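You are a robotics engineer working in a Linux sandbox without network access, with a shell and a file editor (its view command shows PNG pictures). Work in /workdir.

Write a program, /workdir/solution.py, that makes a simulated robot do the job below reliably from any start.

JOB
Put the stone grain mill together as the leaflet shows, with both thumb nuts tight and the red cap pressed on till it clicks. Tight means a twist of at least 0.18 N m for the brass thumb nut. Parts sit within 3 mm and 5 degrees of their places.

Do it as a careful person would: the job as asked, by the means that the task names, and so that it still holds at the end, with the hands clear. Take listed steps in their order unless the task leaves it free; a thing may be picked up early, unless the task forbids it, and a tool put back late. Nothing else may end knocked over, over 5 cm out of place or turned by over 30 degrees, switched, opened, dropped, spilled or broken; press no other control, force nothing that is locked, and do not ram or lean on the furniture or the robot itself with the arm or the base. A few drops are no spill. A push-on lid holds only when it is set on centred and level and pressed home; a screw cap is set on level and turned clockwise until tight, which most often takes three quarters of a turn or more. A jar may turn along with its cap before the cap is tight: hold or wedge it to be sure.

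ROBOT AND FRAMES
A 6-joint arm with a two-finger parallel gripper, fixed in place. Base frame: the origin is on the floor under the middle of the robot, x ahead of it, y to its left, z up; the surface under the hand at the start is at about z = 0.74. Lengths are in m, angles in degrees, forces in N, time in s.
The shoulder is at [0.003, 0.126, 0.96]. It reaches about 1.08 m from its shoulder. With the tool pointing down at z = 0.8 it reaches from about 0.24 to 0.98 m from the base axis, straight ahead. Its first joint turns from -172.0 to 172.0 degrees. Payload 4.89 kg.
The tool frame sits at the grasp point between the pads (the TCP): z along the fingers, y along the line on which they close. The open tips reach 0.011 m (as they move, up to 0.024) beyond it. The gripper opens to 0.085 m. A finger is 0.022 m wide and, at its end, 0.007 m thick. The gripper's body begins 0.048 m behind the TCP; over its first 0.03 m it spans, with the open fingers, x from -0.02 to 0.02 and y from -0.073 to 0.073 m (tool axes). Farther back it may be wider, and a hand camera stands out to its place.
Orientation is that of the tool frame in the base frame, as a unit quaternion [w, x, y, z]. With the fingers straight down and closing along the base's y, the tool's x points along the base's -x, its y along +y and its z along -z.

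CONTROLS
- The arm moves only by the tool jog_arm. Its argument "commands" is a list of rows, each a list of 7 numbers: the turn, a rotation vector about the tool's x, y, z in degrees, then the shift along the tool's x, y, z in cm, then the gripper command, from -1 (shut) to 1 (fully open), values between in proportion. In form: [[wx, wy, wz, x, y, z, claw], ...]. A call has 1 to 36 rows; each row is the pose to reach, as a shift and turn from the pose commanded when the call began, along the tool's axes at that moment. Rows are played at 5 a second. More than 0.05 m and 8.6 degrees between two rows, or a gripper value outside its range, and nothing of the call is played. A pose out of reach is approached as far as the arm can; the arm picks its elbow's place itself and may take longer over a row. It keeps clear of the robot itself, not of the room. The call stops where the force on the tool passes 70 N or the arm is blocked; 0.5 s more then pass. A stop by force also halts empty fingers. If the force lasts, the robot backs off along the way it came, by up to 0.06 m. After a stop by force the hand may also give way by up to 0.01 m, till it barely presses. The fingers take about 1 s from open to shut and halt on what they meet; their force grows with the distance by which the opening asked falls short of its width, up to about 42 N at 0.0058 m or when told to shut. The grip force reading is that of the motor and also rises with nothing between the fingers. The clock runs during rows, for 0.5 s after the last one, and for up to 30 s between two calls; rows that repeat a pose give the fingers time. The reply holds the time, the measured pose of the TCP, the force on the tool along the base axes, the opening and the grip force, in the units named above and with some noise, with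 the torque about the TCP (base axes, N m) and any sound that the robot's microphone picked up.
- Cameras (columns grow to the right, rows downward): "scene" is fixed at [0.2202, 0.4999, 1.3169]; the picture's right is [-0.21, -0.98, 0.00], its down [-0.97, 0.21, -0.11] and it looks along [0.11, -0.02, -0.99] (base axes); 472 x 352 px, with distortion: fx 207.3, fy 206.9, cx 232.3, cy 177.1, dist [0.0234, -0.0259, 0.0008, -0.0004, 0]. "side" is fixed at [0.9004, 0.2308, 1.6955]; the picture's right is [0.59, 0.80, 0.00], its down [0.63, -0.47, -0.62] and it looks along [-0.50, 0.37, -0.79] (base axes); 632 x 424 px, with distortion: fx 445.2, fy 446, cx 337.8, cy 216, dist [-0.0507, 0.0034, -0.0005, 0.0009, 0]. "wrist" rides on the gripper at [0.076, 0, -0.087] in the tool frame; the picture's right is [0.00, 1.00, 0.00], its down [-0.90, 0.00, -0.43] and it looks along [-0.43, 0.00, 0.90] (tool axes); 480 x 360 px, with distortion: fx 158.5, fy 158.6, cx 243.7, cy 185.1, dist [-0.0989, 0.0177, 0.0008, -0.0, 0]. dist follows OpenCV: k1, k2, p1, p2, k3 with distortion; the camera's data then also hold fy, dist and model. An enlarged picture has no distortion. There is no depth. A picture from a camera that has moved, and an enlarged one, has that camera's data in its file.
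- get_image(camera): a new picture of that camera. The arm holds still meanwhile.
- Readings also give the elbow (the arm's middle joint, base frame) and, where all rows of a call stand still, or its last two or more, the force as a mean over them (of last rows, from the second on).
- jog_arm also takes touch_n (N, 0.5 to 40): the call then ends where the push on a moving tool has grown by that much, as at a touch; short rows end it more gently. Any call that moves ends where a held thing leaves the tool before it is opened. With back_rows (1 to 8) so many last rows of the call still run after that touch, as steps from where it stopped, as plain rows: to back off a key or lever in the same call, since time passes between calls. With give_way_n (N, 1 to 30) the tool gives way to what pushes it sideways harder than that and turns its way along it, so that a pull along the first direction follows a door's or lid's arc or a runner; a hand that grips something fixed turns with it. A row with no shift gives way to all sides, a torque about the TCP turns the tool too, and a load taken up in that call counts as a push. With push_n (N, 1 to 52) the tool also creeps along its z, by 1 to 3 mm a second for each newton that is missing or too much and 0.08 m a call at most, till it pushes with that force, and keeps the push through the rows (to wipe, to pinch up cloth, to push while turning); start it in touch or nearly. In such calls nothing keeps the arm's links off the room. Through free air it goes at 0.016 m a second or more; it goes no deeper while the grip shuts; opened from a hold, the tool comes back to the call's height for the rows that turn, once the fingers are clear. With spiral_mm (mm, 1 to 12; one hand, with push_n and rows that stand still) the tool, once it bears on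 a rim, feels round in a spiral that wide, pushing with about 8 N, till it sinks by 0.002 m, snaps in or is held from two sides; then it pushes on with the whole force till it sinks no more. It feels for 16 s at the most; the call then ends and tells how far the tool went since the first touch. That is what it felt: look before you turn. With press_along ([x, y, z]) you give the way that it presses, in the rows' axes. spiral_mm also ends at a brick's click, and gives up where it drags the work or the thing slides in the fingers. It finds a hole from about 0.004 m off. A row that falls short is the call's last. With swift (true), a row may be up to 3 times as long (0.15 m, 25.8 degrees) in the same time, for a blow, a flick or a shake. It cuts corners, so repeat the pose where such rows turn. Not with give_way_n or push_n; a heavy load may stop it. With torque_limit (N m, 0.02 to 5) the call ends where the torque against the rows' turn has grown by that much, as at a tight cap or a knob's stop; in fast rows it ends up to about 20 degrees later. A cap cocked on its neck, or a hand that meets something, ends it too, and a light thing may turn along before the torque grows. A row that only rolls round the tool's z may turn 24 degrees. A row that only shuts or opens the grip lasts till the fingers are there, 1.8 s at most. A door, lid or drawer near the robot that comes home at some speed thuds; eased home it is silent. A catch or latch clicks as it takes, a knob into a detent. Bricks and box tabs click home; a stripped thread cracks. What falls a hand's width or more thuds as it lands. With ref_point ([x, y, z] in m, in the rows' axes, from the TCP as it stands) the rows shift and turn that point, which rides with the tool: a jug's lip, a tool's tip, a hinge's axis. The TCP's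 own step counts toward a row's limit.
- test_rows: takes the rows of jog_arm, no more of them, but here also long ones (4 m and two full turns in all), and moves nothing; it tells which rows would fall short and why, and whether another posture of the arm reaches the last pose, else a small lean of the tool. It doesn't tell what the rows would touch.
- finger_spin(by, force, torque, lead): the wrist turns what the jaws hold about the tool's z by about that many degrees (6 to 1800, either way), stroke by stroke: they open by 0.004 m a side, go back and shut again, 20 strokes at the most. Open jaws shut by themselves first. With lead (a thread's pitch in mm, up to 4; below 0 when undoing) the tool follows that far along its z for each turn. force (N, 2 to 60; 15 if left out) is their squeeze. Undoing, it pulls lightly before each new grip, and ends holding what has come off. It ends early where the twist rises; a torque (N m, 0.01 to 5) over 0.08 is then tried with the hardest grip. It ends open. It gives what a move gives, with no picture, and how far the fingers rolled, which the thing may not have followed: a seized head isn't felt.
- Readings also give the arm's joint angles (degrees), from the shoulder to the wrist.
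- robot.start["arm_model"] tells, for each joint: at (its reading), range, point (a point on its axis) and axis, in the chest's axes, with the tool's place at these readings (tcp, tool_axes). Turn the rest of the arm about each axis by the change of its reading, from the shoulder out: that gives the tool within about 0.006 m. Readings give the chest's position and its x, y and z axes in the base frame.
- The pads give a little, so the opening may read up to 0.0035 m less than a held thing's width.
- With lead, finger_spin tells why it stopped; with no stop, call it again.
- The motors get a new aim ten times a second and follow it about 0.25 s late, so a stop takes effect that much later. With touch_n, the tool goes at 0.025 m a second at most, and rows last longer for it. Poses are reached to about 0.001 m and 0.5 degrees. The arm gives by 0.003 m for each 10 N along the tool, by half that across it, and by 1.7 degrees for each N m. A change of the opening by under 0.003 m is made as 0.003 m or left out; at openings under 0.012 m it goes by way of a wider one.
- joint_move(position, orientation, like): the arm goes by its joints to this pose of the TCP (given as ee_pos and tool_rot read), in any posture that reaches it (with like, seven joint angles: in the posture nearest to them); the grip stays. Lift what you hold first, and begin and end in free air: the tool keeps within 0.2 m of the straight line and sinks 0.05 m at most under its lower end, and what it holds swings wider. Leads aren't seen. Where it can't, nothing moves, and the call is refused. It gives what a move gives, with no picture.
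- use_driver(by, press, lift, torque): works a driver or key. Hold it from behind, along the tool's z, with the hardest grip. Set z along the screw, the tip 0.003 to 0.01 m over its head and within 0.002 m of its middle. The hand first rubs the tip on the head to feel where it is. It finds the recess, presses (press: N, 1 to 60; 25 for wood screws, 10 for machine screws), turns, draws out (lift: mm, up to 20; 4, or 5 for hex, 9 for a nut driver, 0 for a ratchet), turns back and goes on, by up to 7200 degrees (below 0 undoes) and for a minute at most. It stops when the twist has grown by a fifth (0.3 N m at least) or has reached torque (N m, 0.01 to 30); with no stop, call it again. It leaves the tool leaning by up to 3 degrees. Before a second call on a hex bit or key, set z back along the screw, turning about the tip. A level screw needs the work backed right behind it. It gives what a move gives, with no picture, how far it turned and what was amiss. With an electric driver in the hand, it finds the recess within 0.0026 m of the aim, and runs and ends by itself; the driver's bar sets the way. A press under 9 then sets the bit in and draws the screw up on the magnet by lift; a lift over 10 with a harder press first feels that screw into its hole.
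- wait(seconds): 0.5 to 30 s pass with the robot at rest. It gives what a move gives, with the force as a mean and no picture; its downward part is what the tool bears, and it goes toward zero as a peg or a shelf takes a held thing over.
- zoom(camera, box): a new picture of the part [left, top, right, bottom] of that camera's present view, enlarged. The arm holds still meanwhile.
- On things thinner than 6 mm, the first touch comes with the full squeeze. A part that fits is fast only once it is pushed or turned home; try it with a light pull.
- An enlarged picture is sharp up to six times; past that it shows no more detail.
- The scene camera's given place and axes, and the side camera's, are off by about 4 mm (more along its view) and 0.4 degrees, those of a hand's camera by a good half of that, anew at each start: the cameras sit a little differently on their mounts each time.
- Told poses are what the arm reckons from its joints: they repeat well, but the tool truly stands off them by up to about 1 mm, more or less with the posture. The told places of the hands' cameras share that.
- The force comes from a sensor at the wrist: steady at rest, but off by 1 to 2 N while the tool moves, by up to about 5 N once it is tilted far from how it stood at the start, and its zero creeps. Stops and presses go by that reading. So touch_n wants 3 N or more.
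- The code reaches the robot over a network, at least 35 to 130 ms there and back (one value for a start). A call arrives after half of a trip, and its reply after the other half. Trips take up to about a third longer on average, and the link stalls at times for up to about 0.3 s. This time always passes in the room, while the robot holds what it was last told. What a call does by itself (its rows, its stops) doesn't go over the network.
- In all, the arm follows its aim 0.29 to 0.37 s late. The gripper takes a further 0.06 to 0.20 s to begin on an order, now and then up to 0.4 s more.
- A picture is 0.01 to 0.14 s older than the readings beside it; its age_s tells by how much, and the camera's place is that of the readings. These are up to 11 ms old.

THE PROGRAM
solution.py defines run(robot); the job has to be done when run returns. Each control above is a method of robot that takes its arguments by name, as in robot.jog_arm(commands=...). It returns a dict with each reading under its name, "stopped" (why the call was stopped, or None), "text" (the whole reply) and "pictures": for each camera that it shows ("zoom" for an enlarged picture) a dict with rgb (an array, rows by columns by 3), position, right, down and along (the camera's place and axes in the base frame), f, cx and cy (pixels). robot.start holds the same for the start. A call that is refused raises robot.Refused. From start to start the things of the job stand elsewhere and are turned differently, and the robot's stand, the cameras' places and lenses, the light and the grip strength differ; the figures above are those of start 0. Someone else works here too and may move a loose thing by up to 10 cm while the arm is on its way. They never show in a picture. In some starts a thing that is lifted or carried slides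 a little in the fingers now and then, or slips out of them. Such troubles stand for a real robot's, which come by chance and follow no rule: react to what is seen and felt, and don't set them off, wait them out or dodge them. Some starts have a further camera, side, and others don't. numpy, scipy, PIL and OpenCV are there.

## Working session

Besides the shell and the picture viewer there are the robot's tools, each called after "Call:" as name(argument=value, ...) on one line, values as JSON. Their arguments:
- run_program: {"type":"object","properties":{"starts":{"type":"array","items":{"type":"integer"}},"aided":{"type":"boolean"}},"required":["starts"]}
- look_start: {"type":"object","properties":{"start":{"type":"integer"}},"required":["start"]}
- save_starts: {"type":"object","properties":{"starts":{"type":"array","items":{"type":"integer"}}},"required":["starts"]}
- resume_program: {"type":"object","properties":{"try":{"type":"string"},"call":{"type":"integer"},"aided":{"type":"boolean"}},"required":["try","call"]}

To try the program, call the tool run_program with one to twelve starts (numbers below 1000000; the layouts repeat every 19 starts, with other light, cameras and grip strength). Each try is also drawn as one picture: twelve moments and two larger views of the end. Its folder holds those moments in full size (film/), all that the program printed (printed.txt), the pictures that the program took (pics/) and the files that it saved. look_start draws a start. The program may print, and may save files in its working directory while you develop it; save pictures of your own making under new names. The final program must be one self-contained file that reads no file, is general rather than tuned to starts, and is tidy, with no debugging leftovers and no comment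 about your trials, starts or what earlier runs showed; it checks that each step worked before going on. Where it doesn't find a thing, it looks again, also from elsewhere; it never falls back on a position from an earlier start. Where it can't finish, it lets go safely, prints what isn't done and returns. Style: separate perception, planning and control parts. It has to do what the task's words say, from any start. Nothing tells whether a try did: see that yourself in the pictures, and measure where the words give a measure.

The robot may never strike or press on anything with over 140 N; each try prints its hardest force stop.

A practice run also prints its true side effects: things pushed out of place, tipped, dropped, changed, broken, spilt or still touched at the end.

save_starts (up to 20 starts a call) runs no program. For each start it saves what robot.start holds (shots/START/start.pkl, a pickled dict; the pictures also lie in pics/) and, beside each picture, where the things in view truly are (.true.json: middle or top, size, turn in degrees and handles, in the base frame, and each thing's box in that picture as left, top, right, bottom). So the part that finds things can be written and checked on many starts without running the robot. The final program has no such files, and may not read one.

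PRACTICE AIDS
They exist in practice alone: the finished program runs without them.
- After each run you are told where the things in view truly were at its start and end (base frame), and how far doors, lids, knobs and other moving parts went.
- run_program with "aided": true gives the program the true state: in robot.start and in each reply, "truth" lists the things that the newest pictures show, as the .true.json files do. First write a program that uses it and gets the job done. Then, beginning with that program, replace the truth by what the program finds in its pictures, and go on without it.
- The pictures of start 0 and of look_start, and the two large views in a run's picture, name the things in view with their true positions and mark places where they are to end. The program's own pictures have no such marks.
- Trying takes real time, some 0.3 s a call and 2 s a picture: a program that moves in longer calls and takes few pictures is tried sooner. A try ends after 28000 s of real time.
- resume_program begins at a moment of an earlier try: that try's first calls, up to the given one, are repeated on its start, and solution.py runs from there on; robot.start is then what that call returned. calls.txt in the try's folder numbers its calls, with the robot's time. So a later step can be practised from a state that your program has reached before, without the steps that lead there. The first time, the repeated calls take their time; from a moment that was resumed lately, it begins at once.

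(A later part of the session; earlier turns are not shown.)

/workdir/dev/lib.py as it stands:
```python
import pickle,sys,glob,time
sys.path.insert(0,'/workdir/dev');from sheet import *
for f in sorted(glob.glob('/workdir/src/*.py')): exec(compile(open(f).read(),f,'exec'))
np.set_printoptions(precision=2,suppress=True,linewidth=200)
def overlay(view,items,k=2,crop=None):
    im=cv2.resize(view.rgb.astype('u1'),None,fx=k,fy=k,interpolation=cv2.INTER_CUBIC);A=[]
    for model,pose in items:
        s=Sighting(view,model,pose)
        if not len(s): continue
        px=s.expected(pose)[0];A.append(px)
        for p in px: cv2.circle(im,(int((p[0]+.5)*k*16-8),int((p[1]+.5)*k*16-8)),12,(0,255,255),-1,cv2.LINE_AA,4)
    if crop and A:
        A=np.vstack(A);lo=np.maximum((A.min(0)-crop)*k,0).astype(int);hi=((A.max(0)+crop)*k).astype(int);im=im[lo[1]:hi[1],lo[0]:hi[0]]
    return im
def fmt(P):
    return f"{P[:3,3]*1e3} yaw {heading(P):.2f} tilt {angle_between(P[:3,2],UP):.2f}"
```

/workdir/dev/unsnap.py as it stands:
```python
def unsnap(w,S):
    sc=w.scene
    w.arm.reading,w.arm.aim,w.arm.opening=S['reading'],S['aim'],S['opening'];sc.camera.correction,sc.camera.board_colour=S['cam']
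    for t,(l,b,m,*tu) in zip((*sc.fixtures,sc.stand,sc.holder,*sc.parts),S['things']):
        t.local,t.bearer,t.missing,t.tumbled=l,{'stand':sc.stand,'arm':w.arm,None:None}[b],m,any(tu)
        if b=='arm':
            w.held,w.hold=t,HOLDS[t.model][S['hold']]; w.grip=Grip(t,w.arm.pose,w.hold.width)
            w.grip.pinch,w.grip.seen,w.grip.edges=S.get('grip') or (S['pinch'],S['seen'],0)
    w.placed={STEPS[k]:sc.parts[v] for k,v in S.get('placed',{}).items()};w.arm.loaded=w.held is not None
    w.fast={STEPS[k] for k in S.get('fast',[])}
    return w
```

```bash
cd /workdir; tail -c +29001 src/g_planner.py; cat src/h_arm.py src/i_worker.py
```

```text
# ======================================================================================
# Control: the arm and its camera
# ======================================================================================

class Setback(Exception):
    """Something didn't work, though it may on another try."""


class Dropped(Setback):
    """The held part has left the fingers."""


class Arm:
    """Follows poses. It keeps the latest readings, the pose last commanded and the opening last asked."""

    # The smallest shift and turn that the arm makes along and about the tool's axes.
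    NOTCH, TURN_NOTCH = 0.78 * MM, 0.45 * DEGREE

    def __init__(self, robot):
        self.robot, self.reading = robot, robot.start
        self.aim, self.opening, self.loaded, self.clicked = self.pose, OPEN, False, False
        self.lens = robot.start["pictures"]["wrist"]
        self.mount = inv(self.pose) @ camera_pose(self.lens)

    @property
    def pose(self):
        pose = shift(*self.reading["ee_pos"])
        pose[:3, :3] = Rotation.from_quat(np.roll(self.reading["tool_rot"], -1)).as_matrix()
        return pose

    @property
    def width(self):
        return self.reading["grip_width"]

    @property
    def force(self):
        return np.array(self.reading.get("mean force", self.reading["ft_force"]))

    def _call(self, control, **arguments):
        try:
            return getattr(self.robot, control)(**arguments)
        except self.robot.Refused as refusal:
            raise Setback(f"the robot refused a call: {refusal}") from refusal

    def _row(self, pose):
        step = step_between(self.aim, pose)
        return [*(step[3:] / DEGREE).tolist(), *(step[:3] * 100).tolist(), float(2 * self.opening / OPEN - 1)]

    def follow(self, poses, rest=2, **guard):
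        """Move through the poses and rest there for some rows; False if the move was stopped on the way."""
        for first in range(0, len(poses), 36 - rest):
            rows = poses[first:first + 36 - rest]
            rows += rows[-1:] * (rest if first + len(rows) == len(poses) else 0)
            self.reading = self._call("jog_arm", commands=[self._row(pose) for pose in rows], **guard)
            self.clicked |= any(sound in self.reading["text"] for sound in ("click", "snap"))
            stop = self.reading["stopped"] or ""
            arrived = not stop and norm((self.pose - rows[-1])[:3, 3]) < 0.02
            self.aim = rows[-1] if arrived else self.pose
            if self.loaded and ("left the tool" in stop or self.width < 1.5 * MM):
                raise Dropped("the part has slipped out of the fingers")
            if not arrived:
                return False
        return True

    def glide(self, goal, gap=0.03, **options):
        return self.follow(straight(self.aim, goal, gap), **options)

    def slide(self, offset, gap=15 * MM, **options):
        return self.glide(shift(*offset) @ self.aim, gap, **options)

    def trim(self, goal, point):
        """From very near the goal, bring a point that rides with the tool as close to its place as the arm can."""
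        for may_turn in (True, False, False):
            turning = np.round(step_between(self.pose, goal)[3:] / self.TURN_NOTCH) * self.TURN_NOTCH * may_turn
            miss = carry(inv(self.pose) @ goal, point) - carry(nudge([0, 0, 0, *turning]), point)
            step = np.r_[np.round(miss / self.NOTCH) * self.NOTCH, turning]
            if not step.any():
                break
            self.follow([self.aim @ nudge(step)])
        self.aim = self.pose

    def set_opening(self, opening):
        if opening != self.opening:
            self.opening, self.loaded = opening, False
            self.follow([self.aim], rest=4)

    def spin(self, **turning):
        """Turn what is between the fingers, stroke by stroke; why that ended early, if it did."""
        self.reading = self._call("finger_spin", **turning)
        self.aim, self.opening = self.pose, min(self.width, OPEN)
        return self.reading["stopped"]

    def picture(self, point, radius):
        """An enlarged picture from the hand's camera that takes in a ball around the point."""
        x, y, depth = carry(inv(self.pose @ self.mount), point)
        half = max(radius / max(depth, 0.03), 0.19) * np.array([4 / 3, 1])
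        corners = np.array([x, y]) / max(depth, 0.03) + [-half, half]
        squares = np.minimum(np.sum(corners ** 2, axis=1, keepdims=True), 4)
        corners *= 1 + self.lens["dist"][0] * squares + self.lens["dist"][1] * squares ** 2
        low, high = corners * self.lens["f"] + [self.lens["cx"], self.lens["cy"]]
        size = np.array(self.lens["rgb"].shape[1::-1])
        span = np.minimum(high - low, size)
        low = np.clip(low, 0, size - span)
        box = np.r_[low, low + span].astype(int).tolist()
        picture = self._call("zoom", camera="wrist", box=box)["pictures"]["zoom"]
        # The camera's place is reckoned from the TCP's, so that the two agree in every posture.
        return {**picture, "position": self.pose[:3, 3] - camera_pose(picture)[:3, :3] @ inv(self.mount)[:3, 3]}


# ======================================================================================
# Control: looking, picking up and setting down
# ======================================================================================

class Worker:
    """The arm at work in the scene."""

    ATTEMPTS = 8
    # Where, in notches of the arm across the way in, a part is tried if it doesn't go in at once.
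    PROBES = sorted((probe for probe in grid(range(-2, 3), range(-2, 3)) if 0 < norm(probe) < 2.5), key=norm)

    def __init__(self, robot):
        self.arm, self.scene, self.kinematics = Arm(robot), Scene(), Kinematics(robot.start)
        self.planner = Planner(self.kinematics, self.scene, self.arm)
        self.router = Router(self.kinematics, self.scene, self.arm)
        self.held = self.hold = self.grip = None
        self.setback, self.setbacks_in_hand = None, 0

    def persist(self, action, *arguments):
        """Carry out an action, and begin it anew after each setback."""
        for _ in range(self.ATTEMPTS):
            try:
                if self.setback:
                    self.regroup()
                return action(*arguments)
            except Setback as setback:
                self.setback = setback
        raise self.setback

    def regroup(self):
        """After a setback, note what has become of the held part and draw back into free air."""
        setback, self.setback = self.setback, None
        self.setbacks_in_hand += 1
        if self.held and (self.held is self.scene.stand or isinstance(setback, Dropped)):
            self.let_go().lose()
        self.rise()

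    def travel(self, goal):
        route = self.router.route(goal)
        if route is None:
            raise Setback("there is no clear way for the arm")
        flight, descent = route
        self.arm.aim = self.arm.pose
        if not (self.arm.follow(flight) and self.arm.follow(descent, touch_n=10)):
            raise Setback(f"the arm was stopped on its way: {self.arm.reading['stopped']}")

    def rise(self, height=0.0):
        """Lift a held part clear of the mill, or the empty hand a little and on to that height above the board."""
        arm = self.arm
        arm.aim = arm.pose
        if self.held:
            for offset in self.planner.way_clear(self.held):
                if offset.any() and not arm.slide(self.router.within_reach(offset), touch_n=8):
                    raise Setback(f"the {self.abandon().model.name} doesn't come free")
        else:
            arm.slide(self.router.within_reach(max(height - self.router.headroom(arm.pose), self.planner.HOVER) * UP))

    def look(self, point, radius, at_held=False):
        blockers = [(hand_body(self.arm.width), self.arm.pose)]
        blockers += solids_of([self.held]) if self.held and not at_held else []
        return View(self.arm.picture(point, radius), self.scene.camera, blockers)

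    def look_from_above(self, spots, height, radius):
        """Views of (target, way of looking, way that is down in the picture) spots, as far as they can be had."""
        views = []
        for target, way, down in spots:
            pose = self.router.viewpoint(target, height, way, down)
            if pose is not None and self.router.route(pose):
                self.travel(pose)
                views.append(self.look(target, radius))
        if not views:
            raise Setback("no place is found to look from")
        return views

    def look_around(self, target, yaws, height, radius):
        outwards = unit((target - self.kinematics.root) * [1, 1, 0])
        downs = [carry(turn("z", yaw), outwards) for yaw in yaws]
        return self.look_from_above([(target, unit(-UP - 0.35 * np.cos(2.8 * index + 1) * down), down)
                                     for index, down in enumerate(downs)], height, radius)

    def sweep_board(self, offset=0.0):
        board = self.scene.board.pose
        rows = [([-0.3, -0.1, 0.1, 0.3], -0.05, 0.4, 0.21), ([0.27, 0, -0.27], 0.13, 0.45, 0.28)]
        return [view for places, y, height, radius in rows for view in self.look_from_above(
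            [(carry(board, np.array([x + offset, y - offset, 0])), -UP, board[:3, 1]) for x in places], height, radius)]

    def look_closely(self, tool, thing, focus, radius, frame):
        """Views from near a tool pose of a thing round a focus; each takes in the frame, a (point, radius) ball."""
        views = []
        for pose in self.router.outlooks(tool, thing, focus, radius):
            self.travel(pose)
            views.append(self.look(*frame))
        if not views:
            raise Setback(f"no place is found from which to look at the {thing.model.name}")
        return views

    def survey(self):
        """Find the board, calibrate the camera on the stand, and find everything else."""
        scene, base, wide = self.scene, self.kinematics.root * [1, 1, 0], []
        outwards = unit((self.arm.pose[:3, 3] - base) * [1, 1, 0])
        scene.board.missing = scene.stand.missing = True
        self.rise(0.34)
        for yaws in ((35, 0, -35), (-70, -15, 15, 70), (105, 0, -105)):
            if scene.board.missing:
                ways = [carry(turn("z", yaw), outwards) for yaw in yaws]
                spots = [(base + 0.62 * way + scene.ground * UP, -UP, way) for way in ways]
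                wide += self.look_from_above(spots, 0.55, 1)
                scene.find_board(wide, base)
        if scene.board.missing:
            raise Setback("the board with the parts isn't found")
        views = self.sweep_board()
        scene.refit_board(views, 5)
        scene.search(views, [scene.stand])
        if not scene.stand.missing:
            scene.calibrate(self.look_around(scene.stand.middle - 0.02 * UP, (-130, -65, 0, 65, 130), 0.3, 0.115))
        if scene.stand.missing:
            raise Setback("the stand isn't found")
        scene.refit_board(views, 0)
        scene.find_leaflet(views + wide)
        scene.search(views, [scene.holder])
        scene.search(views, scene.missing)

    def find_missing(self):
        """Look for whatever is missing: near its last place, then all over the board, then once more from elsewhere."""
        scene = self.scene
        if scene.stand.missing:
            self.rise(0.28)
        for thing in scene.missing:
            if thing.missing and thing.local is not None:
                last = thing.middle * [1, 1, 0] + scene.ground * UP
                scene.search(self.look_around(last, (-60, 0, 60), 0.42, 0.22), scene.missing, last)
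        for offset in (0.04, -0.04):
            if scene.missing:
                scene.search(self.sweep_board(offset), scene.missing)
            for thing in scene.missing:
                thing.tumbled = thing in scene.parts
        if scene.stand.missing:
            raise Setback("the stand isn't found")

    def check_surroundings(self, point):
        if not self.scene.review(self.look(point, 1), point):
            raise Setback("things aren't where they were")

    def plan_transfer(self, thing, seat):
        transfer = self.planner.transfer(thing, seat)
        if transfer is None or transfer.blockers:
            raise Setback(f"there is no room to take the {thing.model.name}")
        return transfer

    def grasp(self, thing, seat):
        """Take hold of a thing so that it can go to the seat, after a close look at it and at what stands round it."""
        arm, hover, radius = self.arm, shift(z=self.planner.HOVER), thing.model.body.radius + 15 * MM
        arm.set_opening(OPEN)
        _, hold, pose, tool, *_ = self.plan_transfer(thing, seat)
        views = self.look_closely(hover @ tool, thing, carry(pose, hold.at[:3, 3]), 2 * radius, (thing.middle, radius))
        if not self.scene.confirm(thing, views):
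            raise Setback(f"the {thing.model.name} isn't where it was")
        _, hold, pose, tool, *_ = self.plan_transfer(thing, seat)
        arm.set_opening(hold.wide)
        self.travel(hover @ tool)
        arm.trim(hover @ tool, 0 * UP)
        self.check_surroundings(thing.middle)
        arm.glide(tool, touch_n=3)
        if norm((arm.pose - tool)[:3, 3]) > 2.5 * MM:
            raise Setback(f"the fingers met something on their way to the {thing.model.name}")
        arm.set_opening(0)
        if not max(hold.width - 4.5 * MM, 1.5 * MM) < arm.width < hold.width + 3 * MM:
            arm.set_opening(hold.wide)
            thing.missing = True
            raise Setback(f"the fingers missed the {thing.model.name}")
        thing.put(hold.centred(pose, arm.pose), arm)
        self.held, self.hold, self.grip = thing, hold, Grip(thing, arm.pose, hold.width)
        arm.loaded, self.setbacks_in_hand = True, 0

    def pick(self, thing, seat):
        self.grasp(thing, seat)
        self.measure_held()
        self.rise()

    def measure_held(self):
        """See how the held part sits in the fingers; whether it has slid since the last look."""
        slid = self.grip.update([self.look(*ball, at_held=True) for ball in self.grip.sights], self.scene.hiding())
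        if self.held.tumbled:
            raise Setback(f"the {self.held.model.name} isn't seen in the fingers")
        return slid

    def let_go(self, bearer=None):
        """Open the fingers; the thing that they held."""
        thing, self.held = self.held, None
        thing.put(thing.pose, bearer)
        thing.tumbled = thing.pose[2, 2] < 0.9
        self.arm.set_opening(self.hold.loose)
        return thing

    def abandon(self):
        """Lower the held part till it bears, however it sits in the fingers, and let go; the thing that was held."""
        self.arm.slide(-(self.router.headroom(self.arm.pose) + 30 * MM) * UP, 4 * MM, touch_n=4)
        thing = self.let_go()
        thing.lose()
        return thing

    def tool_for(self, seat):
        tool = self.planner.delivery(self.held, self.hold, seat)
        if tool is None:
            raise Setback(f"the {self.held.model.name} can't be brought to its place")
        return tool

    def approach(self, seat):
        """Bring the held part over a seat, and see that all is as it was, there and in the fingers."""
        self.travel(shift(*seat.way[-1]) @ self.tool_for(seat))
        self.check_surroundings(seat.poses[0][:3, 3])
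        self.measure_held()

    def lower(self, seat):
        """Lower the held part into a seat till it bears, trying a little aside where it catches."""
        arm, part, tool, caught = self.arm, self.held, self.tool_for(seat), np.inf
        place, across = tool @ part.local, arm.NOTCH * np.array([np.cross(tool[:3, 1], UP), tool[:3, 1]])
        mouth = shift(*seat.way[-1] - (self.planner.STANDOFF - 5 * MM) * UP) @ tool
        self.travel(mouth)
        arm.trim(mouth, part.local[:3, 3])
        while True:
            arm.slide(((place - arm.aim @ part.local)[2, 3] - 2.5 * MM) * UP, 2 * MM, touch_n=5)
            short = (part.pose - place)[2, 3]
            if 1.8 * MM < short < caught - 2 * MM:
                slid = self.measure_held()
                short = caught = (part.pose - place)[2, 3]
                above = shift(z=short + 2 * MM) @ place @ inv(part.local) if slid else shift(z=2 * MM) @ arm.pose
                probes = [np.zeros(2)] * slid + self.PROBES
            if short <= 1.8 * MM:
                return
            if not probes:
                raise Setback(f"the {part.model.name} doesn't go down to its place")
            lifted = shift(z=2 * MM) @ arm.aim
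            arm.follow([lifted, lifted, *straight(lifted, shift(*probes.pop(0) @ across) @ above, 5 * MM)])

    def set_down(self, seat):
        """Put the held part down in a waiting place: on the board, or in a hole of the holder."""
        holder = self.scene.holder
        if not holder.missing and holder not in seat.avoid:
            before, hole = holder.pose, seat.poses[0][:3, 3] + 16 * MM * UP
            above = shift(*seat.way[-1]) @ self.tool_for(seat)
            if not self.scene.confirm(holder, self.look_closely(above, holder, hole, 35 * MM, (hole, 60 * MM))):
                raise Setback("the holder isn't where it was")
            seat = seat._replace(poses=[holder.pose @ inv(before) @ pose for pose in seat.poses])
        self.approach(seat)
        self.lower(seat)
        self.let_go()
        self.rise()

    def put_away(self):
        """Set the held part down in a waiting place or, if that can't be done, on any free spot."""
        if not self.held.tumbled and self.setbacks_in_hand < 4:
            for seat in self.planner.parkings(self.held):
                if self.planner.delivery(self.held, self.hold, seat) is not None:
                    return self.set_down(seat)
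        tool = self.router.over_spot(self.held, self.planner.free_spots(self.held))
        if tool is not None and self.router.route(tool):
            self.travel(tool)
        self.abandon()
        return self.rise()
```

```bash
cd /workdir; cat src/j_job.py; cat dev/log.py
```

```text
# ======================================================================================
# Control: the job
# ======================================================================================

class Assembler(Worker):
    """Fits the parts to the mill."""

    NUT_PITCH, NUT_TORQUE = 1.25, 0.28

    def __init__(self, robot):
        super().__init__(robot)
        # The part that is on the mill for each step, and the steps whose part has been pushed, screwed or pressed fast.
        self.placed, self.fast, self.stand_goal = {}, set(), None

    def shift_stand(self):
        """Slide the stand a little if the work on it can't be done where it is."""
        stand, planner = self.scene.stand, self.planner
        for _ in range(4):
            if planner.stand_suits(stand.pose):
                return
            if self.stand_goal is None:
                self.stand_goal = planner.stand_goal()
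            seat = self.stand_goal is not None and planner.stand_seat(self.stand_goal)
            if not seat:
                return
            self.grasp(stand, seat)
            self.arm.glide(self.stand_goal @ inv(stand.local), 4 * MM, touch_n=20)
            self.let_go().lose()
            self.find_missing()

    def spares(self, step):
        """The loose parts that could serve for a step."""
        return [thing for thing in self.scene.loose if thing.model is step.model and not thing.missing]

    def fetch(self, step):
        """Pick up a part for the step, first moving what is in its way, or the part itself, to a waiting place."""
        planner = self.planner
        for _ in range(8):
            seat = planner.seat(step)
            options = [(planner.transfer(thing, seat), thing) for thing in self.spares(step)]
            if not options:
                raise Setback(f"the {step.model.name} isn't found")
            transfer, thing = min(options, key=lambda option: option[0].cost if option[0] else np.inf)
            if transfer and not transfer.blockers:
                self.arm.set_opening(OPEN)
                self.line_up(step, transfer.give)
                return self.pick(thing, planner.seat(step))
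            move = planner.detour(transfer.blockers[0]) if transfer else planner.detour(thing, seat)
            if move is None:
                break
            self.pick(*move)
            self.set_down(move[1])
        raise Setback(f"no way is found to bring the {step.model.name} to its place")

    def confirm_stand(self, close):
        if not self.scene.confirm_stand(self.look(self.scene.stand.middle, 0.13), close):
            raise Setback("the mill isn't where it was")

    def line_up(self, step, tool):
        """Look at the step's place on the mill from close by, with the hand turned as it will be there."""
        guide, focus = self.scene.fitted(step.guide), carry(self.scene.stand.pose, step.focus)
        above = shift(*self.planner.seat(step).way[-1]) @ tool
        close = self.look_closely(above, guide, focus, step.radius, (focus, step.radius))
        self.confirm_stand(close)
        if guide.model is not STAND:
            self.scene.refine_guide(guide, close)

    def enter_drawer(self, step, seat):
        """Bring the flour catcher into its opening, as far as the fingers can go along."""
        arm, drawer, tool = self.arm, self.held, self.tool_for(seat)
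        entry = [pose @ inv(drawer.local) for pose in drawer_entry(self.scene.stand.pose @ step.place)]
        self.travel(shift(*seat.way[-1]) @ tool)
        if arm.glide(entry[0], touch_n=5):
            arm.trim(entry[0], carry(drawer.local, DRAWER_CORNER))
            arm.follow([row for pair in zip(entry, entry[1:]) for row in straight(*pair, 2 * MM, 2) + [pair[1]] * 2])
            arm.glide(tool, 3 * MM, touch_n=3)
        if norm((tool - arm.pose)[:3, 3]) > 20 * MM:
            raise Setback("the flour catcher doesn't go in")

    def place(self, step):
        """Bring the held part to the mill and leave it there. One that slips out over its place may yet be in it."""
        part, seat = self.held, self.planner.seat(step)
        self.arm.clicked = False
        try:
            self.approach(seat)
            if step.model is DRAWER:
                self.enter_drawer(step, seat)
            else:
                self.lower(seat)
            if step.model is CAP and self.press(15):
                self.fast.add(step)
        except Dropped:
            if norm((part.pose - seat.poses[0])[:2, 3]) > (45 * MM if step.model is DRAWER else 10 * MM):
                raise
        self.placed[step] = self.let_go(self.scene.stand)
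        left = {DRAWER: step.way_left(part.local), NUT: step.drop * MM}.get(step.model, 0)
        part.local = shift(*left * step.way_out) @ step.place @ turn("z", heading(part.local))
        self.rise((step.entry + 10) * MM)

    def inspect(self, step):
        """Look at the step's part on the mill, and give its pose. One that sits amiss counts as loose again."""
        scene, part = self.scene, self.placed[step]
        radius = part.model.body.radius + 15 * MM
        close = self.look_closely(self.arm.pose, part, part.middle, 2 * radius, (part.middle, radius))
        self.confirm_stand(close)
        way_out = scene.stand.pose[:3, :3] @ step.way_out
        find = scene.find_fitted(part, close, [offset * MM * way_out for offset in (4, -4, 10, -10)])
        local = inv(scene.stand.pose) @ find.pose
        if not (find.edges > 0.42 and step.takes(local)):
            if step not in self.fast:
                self.placed.pop(step).lose()
            raise Setback(f"the {part.model.name} isn't seen in its place")
        part.local = shift(*(step.way_left(local) - step.way_left(part.local)) * step.way_out) @ part.local
        return find.pose

    def push_drawer(self, step, _):
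        """Push the flour catcher home with the shut fingertips."""
        arm, drawer, home = self.arm, self.scene.drawer, self.planner.pushing(step)
        if home is None:
            raise Setback("the knob of the flour catcher can't be reached")
        way, out = self.scene.stand.pose[:3, 1], step.way_left(drawer.local) + 6 * MM
        arm.set_opening(0)
        self.travel(shift(*40 * MM * UP - out * way) @ home)
        if arm.slide(-40 * MM * UP, touch_n=4):
            arm.slide(out * way, 2 * MM, touch_n=3)
            drawer.local = step.place @ shift(y=(arm.pose - home)[:3, 3] @ way)
            self.fast.add(step)
            arm.slide(-6 * MM * way)
        self.rise()

    def spin_nut(self, step, pose):
        """Spin a nut that sits on its post down, for a while or till it is tight."""
        arm, hold = self.arm, HOLDS[NUT][0]
        tool = self.planner.over(pose, hold, self.placed[step])
        if tool is None:
            raise Setback("the thumb nut can't be reached from above")
        arm.set_opening(hold.wide)
        self.travel(shift(z=20 * MM) @ tool)
        arm.trim(shift(z=20 * MM) @ tool, 0 * UP)
        if not arm.glide(tool, touch_n=3):
            raise Setback("the fingers met something on their way to the thumb nut")
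        stop = arm.spin(by=1800, force=25, lead=self.NUT_PITCH, torque=self.NUT_TORQUE)
        if "torque asked" in (stop or ""):
            self.fast.add(step)
        self.rise()

    def press(self, force):
        """Press straight down with a force, unless there has been a click already; whether there has been one."""
        if not self.arm.clicked:
            self.arm.slide(-(4 + 0.4 * force) * MM * UP, MM, touch_n=force)
            self.arm.slide(0.3 * MM * (self.arm.force[2] - 2) * UP)
        return self.arm.clicked

    def press_cap(self, step, pose):
        """Press the cap on with the shut fingertips."""
        tool = self.planner.over(pose, Hold(0, 0, 15, 0, 0), self.placed[step])
        if tool is None:
            raise Setback("the red cap can't be reached from above")
        self.arm.set_opening(0)
        self.travel(shift(z=20 * MM) @ tool)
        self.arm.glide(tool, 2 * MM, touch_n=3)
        if not (self.press(20) or self.press(36)):
            raise Setback("the red cap doesn't click")
        self.fast.add(step)
        self.rise()

    def do(self, step):
        """Carry out one step of the leaflet, or what is left of it after a setback."""
        if self.held and (self.held.model is not step.model or self.held.tumbled or self.setbacks_in_hand > 1):
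            self.put_away()
        self.find_missing()
        for part in self.spares(step):
            if step.takes(inv(self.scene.stand.pose) @ part.pose):
                part.put(part.pose, self.scene.stand)
                self.placed[step] = part
        if self.held:
            self.line_up(step, self.tool_for(self.planner.seat(step)))
        elif step not in self.placed:
            if not self.placed:
                self.shift_stand()
            self.fetch(step)
        if self.held:
            self.place(step)
        finish = {DRAWER: self.push_drawer, NUT: self.spin_nut, CAP: self.press_cap}.get(step.model)
        for _ in range(8):
            pose = self.inspect(step)
            if not finish or step in self.fast and step.way_left(self.placed[step].local) < 2 * MM:
                return
            finish(step, pose)
        raise Setback(f"the {step.model.name} doesn't go home")

    def withdraw(self):
        """Put down whatever is still held, and draw the hand back."""
        if self.held:
            self.put_away()
        self.rise(0.3)

    def assemble(self):
        steps = list(STEPS)
        try:
            self.persist(self.survey)
            while steps:
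                self.persist(self.do, steps[0])
                steps.pop(0)
        except Setback as setback:
            print(f"Not done: {', '.join(step.model.name for step in steps)}; {setback}.")
        try:
            self.persist(self.withdraw)
        except Setback as setback:
            print(f"Not done: drawing the hand back; {setback}.")


def run(robot):
    Assembler(robot).assemble()


# ---------------------------------------------------------------- dev logging
import pickle, time, traceback, re
np.set_printoptions(precision=2, suppress=True, linewidth=200)
import builtins,sys
LOGF=open('log.txt','w')
def print(*a,**k):
    k.pop('file',None); builtins.print(*a,file=LOGF,flush=True,**k)
    if a and str(a[0]).startswith(('!!!','END','Not done','Traceback')): builtins.print(*a)
W=None; TRUTH={}; NPIC=[0]; OV=[]
TN={'beech mill stand':STAND,'bronze bush':BUSH,'flat-sided bed stone':BED,'steel spindle':SPINDLE,'white spacer ring':RING,'round runner stone':RUNNER,'beech casing':CASING,'copper hopper':HOPPER,'dark bridge bar':BRIDGE,'black crank':CRANK,'flour catcher':DRAWER,'black sleeve':SLEEVE,'brass thumb nut':NUT,'red spindle cap':CAP}
def fmt(P): return f"{P[:3,3]*1e3} yaw {heading(P):.1f} tilt {angle_between(P[:3,2],UP):.1f}"
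def stepf(a,b): return step_between(a,b)*[1e3,1e3,1e3,57.3,57.3,57.3]
class Spy:
    def __init__(s,r): s.r=r; s.start=r.start; s.Refused=r.Refused; s.n=0
    def __getattr__(s,k):
        f=getattr(s.r,k)
        def g(**a):
            o=f(**a); s.n+=1
            if k=='zoom': NPIC[0]=s.n; TRUTH['last']=o.get('truth',[])
            extra={x:y for x,y in a.items() if x!='commands'}
            snd=re.findall(r'heard[^\n]*',o['text'])
            if snd or k not in('zoom',) and (k!='jog_arm' or 'push_n' in a or o.get('stopped')):
                st=o.get('stopped'); st='touch' if st and 'as much as was asked' in st else st
                hp=(inv(W.scene.stand.pose)@shift(*o['ee_pos'])@shift(*W.arm.pose[:3,:3]@W.held.local[:3,3]))[:3,3]*1e3 if W.held and k!='zoom' else ''
                print(f"    #{s.n} {k[:6]} {list(extra.values())} {st} at{hp} F={np.array(o.get('mean force',o.get('ft_force')))} T={np.array(o.get('ft_torque'))} w={o.get('grip_width',0)*1e3:.1f} {snd or ''}")
                if k=='finger_spin': print('      tool z',(o['ee_pos'][2]-W.scene.ground)*1e3,[l for l in o['text'].split('\n') if 'roll' in l])
            if k=='jog_arm' and not o.get('stopped'):
                r=a['commands'][-1]; e=stepf(W.arm.aim@nudge(np.r_[np.array(r[3:6])/100,np.array(r[:3])*DEGREE]),shift(*o['ee_pos'])@nudge(np.r_[0,0,0,Rotation.from_quat(np.roll(o['tool_rot'],-1)).as_rotvec()]))
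                if np.abs(e).max()>3 and 'push_n' not in a: print('  SHORT',s.n,len(a['commands']),e,o['text'].replace('\n',' | ')[:900])
            return o
        return g
_examine=examine
QUIET=[0];REV=[0]
def examine(model,pose,views,spreads,*a,**k):
    f=_examine(model,pose,views,spreads,*a,**k)
    if QUIET[0]==1 and REV[0] and (f.shown>.4 and f.score<.6 or model is STAND): print(f"    review {model.name} e{f.edges:.2f} p{f.paint:.2f} s{f.shown:.2f}")
    if not QUIET[0]:
        print(f"    see {model.name} #{NPIC[0]} e{f.edges:.2f} p{f.paint:.2f} s{f.shown:.2f} d{stepf(pose@shift(*model.body.middle),f.pose@shift(*model.body.middle))}") if model not in Scene.LOOKALIKES or a[:1] else 0
        OV.append((NPIC[0],model.name,f.pose,pose,[v.n for v in views]))
    return f
_improve=improve
def improve(find,views,*a,**k):
    QUIET[0]+=1; f=_improve(find,views,*a,**k); QUIET[0]-=1
    if not QUIET[0] and f is not find:
        m=shift(*f.model.body.middle); print(f"    improved {f.model.name} e{f.edges:.2f} p{f.paint:.2f} s{f.shown:.2f} d{stepf(find.pose@m,f.pose@m)}"); OV.append((NPIC[0],f.model.name,f.pose,find.pose,[v.n for v in views]))
    return f
VIEWS={}
def wrap(cls,name,quiet=False,after=None,say=True):
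    f=getattr(cls,name)
    def g(self,*a,**k):
        if say: print(f"{name} {[getattr(getattr(x,'model',None),'name','') for x in a if hasattr(x,'model')]} #{W.arm.robot.n} t={W.arm.reading['t']:.0f}")
        QUIET[0]+=quiet; REV[0]=name=='review'
        try: r=f(self,*a,**k)
        finally: QUIET[0]-=quiet; REV[0]=0
        if after: after(self,r,*a)
        return r
    setattr(cls,name,g)
_rg=Worker.regroup
def rg(w): print('!!! SETBACK',w.setback,f'#{w.arm.robot.n}'); _rg(w)
Worker.regroup=rg
def a_look(w,v,*a):
    v.n=NPIC[0]; VIEWS[v.n]=(v.told,v.lens,cv2.imencode('.jpg',v.rgb.astype('u1'),[1,97])[1],w.arm.pose,w.arm.width)
def a_survey(w,r): print('  cam',stepf(SAME,w.scene.camera.correction),'stand',fmt(w.scene.stand.pose),'missing',[t.model.name for t in w.scene.missing])
def a_pick(w,r,t,s): print('  held',t.model.name,'hold',HOLDS[t.model].index(w.hold),'w %.1f'%(w.arm.width*1e3),'lean %.0f'%np.degrees(np.arcsin(w.arm.pose[2,0])),'F',w.arm.force)
def a_lower(w,r,st): print('  LOWER',w.held.model.name,'gap %.1f'%((w.held.pose-st.poses[0])[2,3]*1e3),'in stand',fmt(inv(w.scene.stand.pose)@w.held.pose),'F',w.arm.force)
def a_align(a,r,tool,p):
    if W.held: print('  trim err',(carry(a.pose,p)-carry(tool,p))*1e3,stepf(tool,a.pose)[3:])
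def a_inspect(w,r,st):
    L=inv(w.scene.stand.pose)@r; m=min((stepf(st.place,p) for p in st.model.turned(L,2)),key=lambda s:norm(s[3:])); print('  INSPECT',st.model.name,m)
    T=TRUTH['last']; S=[t for t in T if 'stand' in t['name']]
    for t in T if S else []:
        d=carry(inv(shift(*S[0]['centre'][:2],S[0]['foot_top_z'][0])@turn('z',S[0]['yaw'])),np.array(t['centre']))*1e3
        if TN.get(t['name']) is st.model and norm(np.array(t['centre'])-carry(r,st.model.body.middle))<.03: print('  TRUE',t['name'],d.round(1),'foot',round((t['foot_top_z'][0]-S[0]['foot_top_z'][0])*1e3),'yaw',t['yaw']-S[0]['yaw'],'tilt',t['tilt'],'| stand',S[0]['centre'],S[0]['yaw'])
def a_review(sc,r,*a):
    if not r: print('  review missing',[t.model.name for t in sc.missing])
_mh=Worker.measure_held
def mh(w):
    l=w.held.local; r=_mh(w); T=[t for t in TRUTH['last'] if TN.get(t['name']) is w.held.model and norm(t['centre']-w.held.middle)<.03]; P=w.grip.pinch
    print('    in hand','SLID'*r,'d',stepf(P,w.held.local@inv(l)@P),*[f"true-believed {(w.arm.pose@P)[:3,:3].T@(t['centre']-w.held.middle)*1e3} tilt {t['tilt']}/{angle_between(w.held.pose[:3,2],UP):.1f}" for t in T]); return r
Worker.measure_held=mh
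wrap(Worker,'look',after=a_look,say=False); wrap(Worker,'survey',True,a_survey); _fm=Worker.find_missing
def fm(w):
    M=w.scene.missing
    if M:
        STATES[w.arm.robot.n]=snap(w); t0=time.process_time()
        print('find_missing',[t.model.name for t in M],f'#{w.arm.robot.n}'); QUIET[0]+=1; REV[0]=0
        try: _fm(w)
        finally: QUIET[0]-=1
        for t in M:
            print('  ',t.model.name,'STILL MISSING' if t.missing else 'found '+fmt(shift(z=-w.scene.ground)@t.pose@shift(*t.model.body.middle)),'cpu %.0f'%(time.process_time()-t0),[(x['centre'],x['tilt']) for x in TRUTH['last'] if TN.get(x['name']) is t.model])
            if not t.missing: OV.append((NPIC[0],t.model.name,t.pose,t.pose,sorted(VIEWS)[-3:]))
Worker.find_missing=fm
wrap(Worker,'pick',after=a_pick); wrap(Worker,'set_down'); wrap(Worker,'put_away'); wrap(Worker,'abandon'); wrap(Assembler,'inspect',after=a_inspect); wrap(Assembler,'place'); wrap(Assembler,'spin_nut'); wrap(Assembler,'press_cap'); wrap(Assembler,'push_drawer'); wrap(Assembler,'shift_stand'); wrap(Scene,'review',True,a_review,False)
wrap(Worker,'lower',after=a_lower,say=False); wrap(Arm,'trim',after=a_align,say=False); wrap(Assembler,'do')
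_init=Worker.__init__
def init(self,robot):
    global W
    W=self; _init(self,robot)
Worker.__init__=init
STATES={}
def snap(w):
    sc=w.scene; ths=(*sc.fixtures,sc.stand,sc.holder,*sc.parts)
    return dict(things=[(t.local,'stand' if t.bearer is sc.stand else 'arm' if t.bearer else None,t.missing,t.tumbled) for t in ths],reading={k:v for k,v in w.arm.reading.items() if k not in('pictures','truth')},aim=w.arm.aim,opening=w.arm.opening,
        placed={STEPS.index(k):sc.parts.index(v) for k,v in w.placed.items()},fast=[STEPS.index(k) for k in w.fast],grip=(w.grip.pinch,w.grip.seen,w.grip.edges) if w.held else None,hold=HOLDS[w.held.model].index(w.hold) if w.held else None,cam=(sc.camera.correction,sc.camera.board_colour))
for nm in ('do','place','pick'):
    def mk(f):
        def g(self,*a,**k):
            STATES[self.arm.robot.n]=snap(self); return f(self,*a,**k)
        return g
    setattr(Assembler,nm,mk(getattr(Assembler,nm)))
_run=run
def run(robot):
    t0=time.time()
    try: _run(Spy(robot))
    except Exception: print(traceback.format_exc(limit=-3))
    print('END real %.0f s, cpu %.0f, sim %.0f s, calls %d'%(time.time()-t0,time.process_time(),W.arm.reading['t'],W.arm.robot.n))
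    pickle.dump(dict(views=VIEWS,ov=OV,states={**STATES,'end':snap(W)},start=W.arm.robot.start,cam=(W.scene.camera.correction,W.scene.camera.board_colour)),open('dbg.pkl','wb'))
```

```bash
cd /workdir; for s in 57 61 62 66 67 68 70 75; do echo == $s; grep -E "^!!!|END|Not done|review missing|STILL|found" runs/026_start$s/log.txt | cut -c1-200; done; cat dev/dbg.py dev/resume.py dev/tab.py
```

```text
== 57
!!! SETBACK the white ring can't be brought to its place #239
!!! SETBACK the white ring can't be brought to its place #240
!!! SETBACK the white ring isn't where it was #262
   white ring found [227.85 605.14   6.16] yaw 3.5 tilt 0.0 cpu 18 [([0.228, 0.605, 0.756], 0)]
!!! SETBACK the fingers missed the hopper #396
   hopper found [638.92 598.69  25.93] yaw 1.4 tilt 0.1 cpu 1 [([0.639, 0.598, 0.778], 0)]
END real 1346 s, cpu 149, sim 1762 s, calls 758
== 61
!!! SETBACK the part has slipped out of the fingers #99
   bronze bush found [345.45 611.25  14.31] yaw -1.6 tilt 4.4 cpu 19 [([0.345, 0.61, 0.765], 0)]
!!! SETBACK the white ring isn't seen in its place #257
   white ring found [483.1  405.2   83.16] yaw 160.3 tilt 13.6 cpu 20 [([0.483, 0.404, 0.83], 0)]
!!! SETBACK no way is found to bring the white ring to its place #264
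!!! SETBACK no way is found to bring the white ring to its place #265
!!! SETBACK no way is found to bring the white ring to its place #266
!!! SETBACK no way is found to bring the white ring to its place #267
!!! SETBACK no way is found to bring the white ring to its place #268
!!! SETBACK no way is found to bring the white ring to its place #269
Not done: white ring, runner stone, casing, hopper, sleeve, sleeve, bridge bar, thumb nut, thumb nut, crank, red cap; no way is found to bring the white ring to its place.
!!! SETBACK no way is found to bring the white ring to its place #270
END real 701 s, cpu 258, sim 724 s, calls 272
== 62
!!! SETBACK the runner stone isn't where it was #243
   runner stone found [232.04 462.91  15.34] yaw -2.8 tilt 0.1 cpu 1 [([0.232, 0.463, 0.768], 0)]
END real 1238 s, cpu 112, sim 1619 s, calls 713
== 66
   stand found [346.35 707.11  98.15] yaw -86.8 tilt 0.0 cpu 2 [([0.345, 0.707, 0.851], 0)]
   stand found [349.99 706.08  98.4 ] yaw -84.8 tilt 0.0 cpu 2 [([0.349, 0.706, 0.851], 0)]
!!! SETBACK the flour catcher doesn't go in #127
  review missing ['runner stone']
!!! SETBACK things aren't where they were #308
   runner stone found [207.58 566.85  14.91] yaw 165.2 tilt 0.1 cpu 1 [([0.207, 0.567, 0.768], 0)]
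!!! SETBACK the crank isn't seen in its place #758
   crank found [353.25 658.88 220.65] yaw -86.5 tilt 2.0 cpu 45 [([0.352, 0.659, 0.974], 3)]
END real 1429 s, cpu 173, sim 1849 s, calls 836
== 67
   stand found [482.95 697.52  98.9 ] yaw -6.9 tilt 0.1 cpu 2 [([0.483, 0.697, 0.851], 0)]
!!! SETBACK the flour catcher doesn't go in #106
!!! SETBACK the flour catcher isn't seen in its place #144
!!! SETBACK the flour catcher isn't seen in its place #150
!!! SETBACK the flour catcher isn't seen in its place #156
!!! SETBACK the white ring can't be brought to its place #302
!!! SETBACK the white ring can't be brought to its place #303
!!! SETBACK the white ring isn't where it was #324
   white ring found [361.42 506.02   6.32] yaw -3.4 tilt 0.0 cpu 18 [([0.361, 0.506, 0.756], 0)]
END real 1379 s, cpu 134, sim 1761 s, calls 795
== 68
END real 1169 s, cpu 105, sim 1526 s, calls 666
== 70
!!! SETBACK the flour catcher isn't where it was #43
   flour catcher found [164.69 422.52  18.54] yaw -102.9 tilt 0.3 cpu 1 [([0.165, 0.423, 0.77], 0)]
!!! SETBACK no way is found to bring the crank to its place #588
!!! SETBACK no way is found to bring the crank to its place #589
!!! SETBACK no way is found to bring the crank to its place #590
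!!! SETBACK no way is found to bring the crank to its place #591
!!! SETBACK no way is found to bring the crank to its place #592
!!! SETBACK no way is found to bring the crank to its place #593
!!! SETBACK no way is found to bring the crank to its place #594
Not done: crank, red cap; no way is found to bring the crank to its place.
!!! SETBACK no way is found to bring the crank to its place #595
END real 1170 s, cpu 114, sim 1464 s, calls 597
== 75
!!! SETBACK the crank isn't where it was #649
   crank found [ 73.85 822.16  34.6 ] yaw 122.3 tilt 0.3 cpu 12 [([0.074, 0.824, 0.778], 30)]
!!! SETBACK no way is found to bring the crank to its place #670
!!! SETBACK no way is found to bring the crank to its place #671
!!! SETBACK no way is found to bring the crank to its place #672
!!! SETBACK no way is found to bring the crank to its place #673
!!! SETBACK no way is found to bring the crank to its place #674
!!! SETBACK no way is found to bring the crank to its place #675
Not done: crank, red cap; no way is found to bring the crank to its place.
!!! SETBACK no way is found to bring the crank to its place #676
END real 1200 s, cpu 118, sim 1598 s, calls 678
exec(open('/workdir/dev/lib.py').read())
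MODELS={m.name:m for m in list(globals().values()) if isinstance(m,Model)}
def loadrun(r):
    D=pickle.load(open((glob.glob(f'/workdir/runs/{r}/dbg.pkl') or glob.glob(f'/workdir/runs/{r}*/dbg.pkl'))[0],'rb'));cam=Camera();cam.correction,cam.board_colour=D['cam'];V={}
    for n,(told,lens,jpg,T,w) in D['views'].items():
        V[n]=View(dict(position=told[:3,3],right=told[:3,0],down=told[:3,1],along=told[:3,2],f=lens[0,0],fy=lens[1,1],cx=lens[0,2],cy=lens[1,2],rgb=cv2.imdecode(jpg,1)),cam,[(hand_body(w),T)]);V[n].tool=T
    return D,V
exec(open('/workdir/dev/unsnap.py').read())
def restore(D,n):
    class R: start=D['start']
    return unsnap(Assembler(R),D['states'][n])
def lean_of(tool): return np.degrees(np.arcsin(np.clip(tool[2,0],-1,1)))
if __name__=='__main__' and len(sys.argv)>2 and 'dbg' in sys.argv[0]:
    D,V=loadrun(sys.argv[1]);ns=[n for a in sys.argv[2:] for n in (range(int(a.split('-')[0]),int(a.split('-')[-1])+1)) if n in V]
    ims=[overlay(V[n],list({name:(MODELS[name],P) for _,name,P,P0,vs in D['ov'] if n in vs}.values())) for n in ns]
    c=3 if len(ns)<=9 else 4
    sheet(ims,'/workdir/m1.png',cols=min(c,len(ns)),size=(1800//c,1350//c),labels=ns)
#!/usr/bin/env python3
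# usage: resume.py RUN N [experiment.py]  -> solution.py that carries on from the state logged at call N
import sys,pickle,base64,glob,subprocess
run,n=sys.argv[1],int(sys.argv[2])
D=pickle.load(open(glob.glob(f'/workdir/runs/{run}*/dbg.pkl')[0],'rb'))
print(sorted(k for k in D['states'] if k!='end') if n not in D['states'] else 'ok')
import numpy as np
st={k:v for k,v in D['start'].items() if k not in('pictures','truth')}
w=dict(D['start']['pictures']['wrist']); shape=w.pop('rgb').shape
blob=base64.b64encode(pickle.dumps((st,w,shape,D['states'][n],n)))
open('/tmp/res.py','w').write(f'''
import base64
ST,WR,SHAPE,S0,N0=pickle.loads(base64.b64decode({blob!r}))
def todo(w): return STEPS[max([STEPS.index(k) for k in w.placed],default=0):] if not w.held else [k for k in STEPS if k not in w.placed]
def experiment(w):
    for st in todo(w): w.persist(w.do,st)
def _run(spy):
    now=spy.start; spy.start={{**ST,'pictures':{{'wrist':{{**WR,'rgb':np.zeros(SHAPE,'u1')}}}}}}; spy.n=N0
    if 'truth' in now: spy.start['truth']=now['truth']
    experiment(unsnap(Assembler(spy),S0))
''')
subprocess.run(['dev/build.sh','dev/log.py','dev/unsnap.py','/tmp/res.py',*sys.argv[3:]],cwd='/workdir')
import sys,re,glob,collections
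T=collections.defaultdict(list)
for f in sorted(g for a in sys.argv[1:] for g in glob.glob(f'/workdir/runs/{a}*/log.txt')):
    L=open(f).read().split('\n');tb='';n=0;e=''
    for l in L:
        if 'in hand' in l: tb=l.split('believed')[-1] if 'believed' in l else '';n=0
        if 'touch at[' in l:n+=1
        m=re.match(r'  LOWER (.*) gap (\S+)',l)
        if m: T[m[1]].append(f"{f.split('start')[1].split('/')[0]}: n{n} g{m[2]}"+re.sub(r' +',' ',tb))
for k,v in T.items(): print(k,' | '.join(v))
```

```bash
cd /workdir; grep -n -A32 "^do \['white ring'\]" runs/026_start61/log.txt | cut -c1-190 | head -50; python3 dev/dbg.py 026_start61 250-263; cat dev/lib.py
```

```text
101:do ['white ring'] #224 t=456
102-    see stand #230 e0.68 p0.75 s0.83 d[ 0.75 -0.14  0.55 -0.05  0.01  0.13]
103-    see spindle #230 e0.67 p0.91 s0.79 d[ 0.45 -0.07 -0.05  0.07 -0.1   0.43]
104-pick ['white ring'] #230 t=470
105-    see white ring #235 e0.69 p0.38 s0.92 d[-1.19 -1.73 -1.15 -0.1  -0.01  1.81]
106-    see white ring #242 e0.49 p0.12 s0.91 d[-1.45  0.26 -7.57 -0.74 -2.11  0.2 ]
107-    in hand  d [ 0.29  0.23 -0.   -0.16 -0.25 -0.05] true-believed [-0.05 -0.93 -0.97] tilt 0/0.3
108-  held white ring hold 0 w 24.9 lean 48 F [-2.76 -0.03  0.97]
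109-place ['white ring'] #243 t=498
110-    review stand e0.56 p0.70 s0.34
111-    see white ring #246 e0.53 p0.52 s0.90 d[-1.26  0.08 -7.37  0.34 -1.75 -0.23]
112-    in hand  d [-0.04 -0.03 -0.   -0.03  0.17  0.01] true-believed [-0.12  0.45 -0.57] tilt 0/0.1
113-  trim err [-0.02  0.05 -0.06] [ 0.05  0.03 -0.05]
114-  LOWER white ring gap -2.4 in stand [-0.52  0.61 81.14] yaw -99.7 tilt 0.1 F [-2.35 -0.73  1.38]
115-inspect ['white ring'] #252 t=529
116-    see stand #257 e0.71 p0.78 s0.41 d[ 0.21 -0.04  0.29  0.02  0.08 -0.07]
117-    see white ring #257 e0.82 p0.49 s0.80 d[-0.59 -0.29  0.72  1.67  1.62  5.49]
118-    improved white ring e0.85 p0.47 s0.80 d[ 0.21  0.12  2.41  0.68  1.78 -0.84]
119-!!! SETBACK the white ring isn't seen in its place #257
120:do ['white ring'] #258 t=536
121-find_missing ['white ring'] #258
122-   white ring found [483.1  405.2   83.16] yaw 160.3 tilt 13.6 cpu 20 [([0.483, 0.404, 0.83], 0)]
123-!!! SETBACK no way is found to bring the white ring to its place #264
124:do ['white ring'] #265 t=581
125-!!! SETBACK no way is found to bring the white ring to its place #265
126:do ['white ring'] #266 t=605
127-!!! SETBACK no way is found to bring the white ring to its place #266
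128:do ['white ring'] #267 t=628
129-!!! SETBACK no way is found to bring the white ring to its place #267
130:do ['white ring'] #268 t=650
131-!!! SETBACK no way is found to bring the white ring to its place #268
132:do ['white ring'] #269 t=675
133-!!! SETBACK no way is found to bring the white ring to its place #269
134:do ['white ring'] #270 t=699
135-Not done: white ring, runner stone, casing, hopper, sleeve, sleeve, bridge bar, thumb nut, thumb nut, crank, red cap; no way is found to bring the white ring to its place.
136-!!! SETBACK no way is found to bring the white ring to its place #270
137-END real 701 s, cpu 258, sim 724 s, calls 272
import pickle,sys,glob,time
sys.path.insert(0,'/workdir/dev');from sheet import *
for f in sorted(glob.glob('/workdir/src/*.py')): exec(compile(open(f).read(),f,'exec'))
np.set_printoptions(precision=2,suppress=True,linewidth=200)
def overlay(view,items,k=2,crop=None):
    im=cv2.resize(view.rgb.astype('u1'),None,fx=k,fy=k,interpolation=cv2.INTER_CUBIC);A=[]
    for model,pose in items:
        s=Sighting(view,model,pose)
        if not len(s): continue
        px=s.expected(pose)[0];A.append(px)
        for p in px: cv2.circle(im,(int((p[0]+.5)*k*16-8),int((p[1]+.5)*k*16-8)),12,(0,255,255),-1,cv2.LINE_AA,4)
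    if crop and A:
        A=np.vstack(A);lo=np.maximum((A.min(0)-crop)*k,0).astype(int);hi=((A.max(0)+crop)*k).astype(int);im=im[lo[1]:hi[1],lo[0]:hi[0]]
    return im
def fmt(P):
    return f"{P[:3,3]*1e3} yaw {heading(P):.2f} tilt {angle_between(P[:3,2],UP):.2f}"
```

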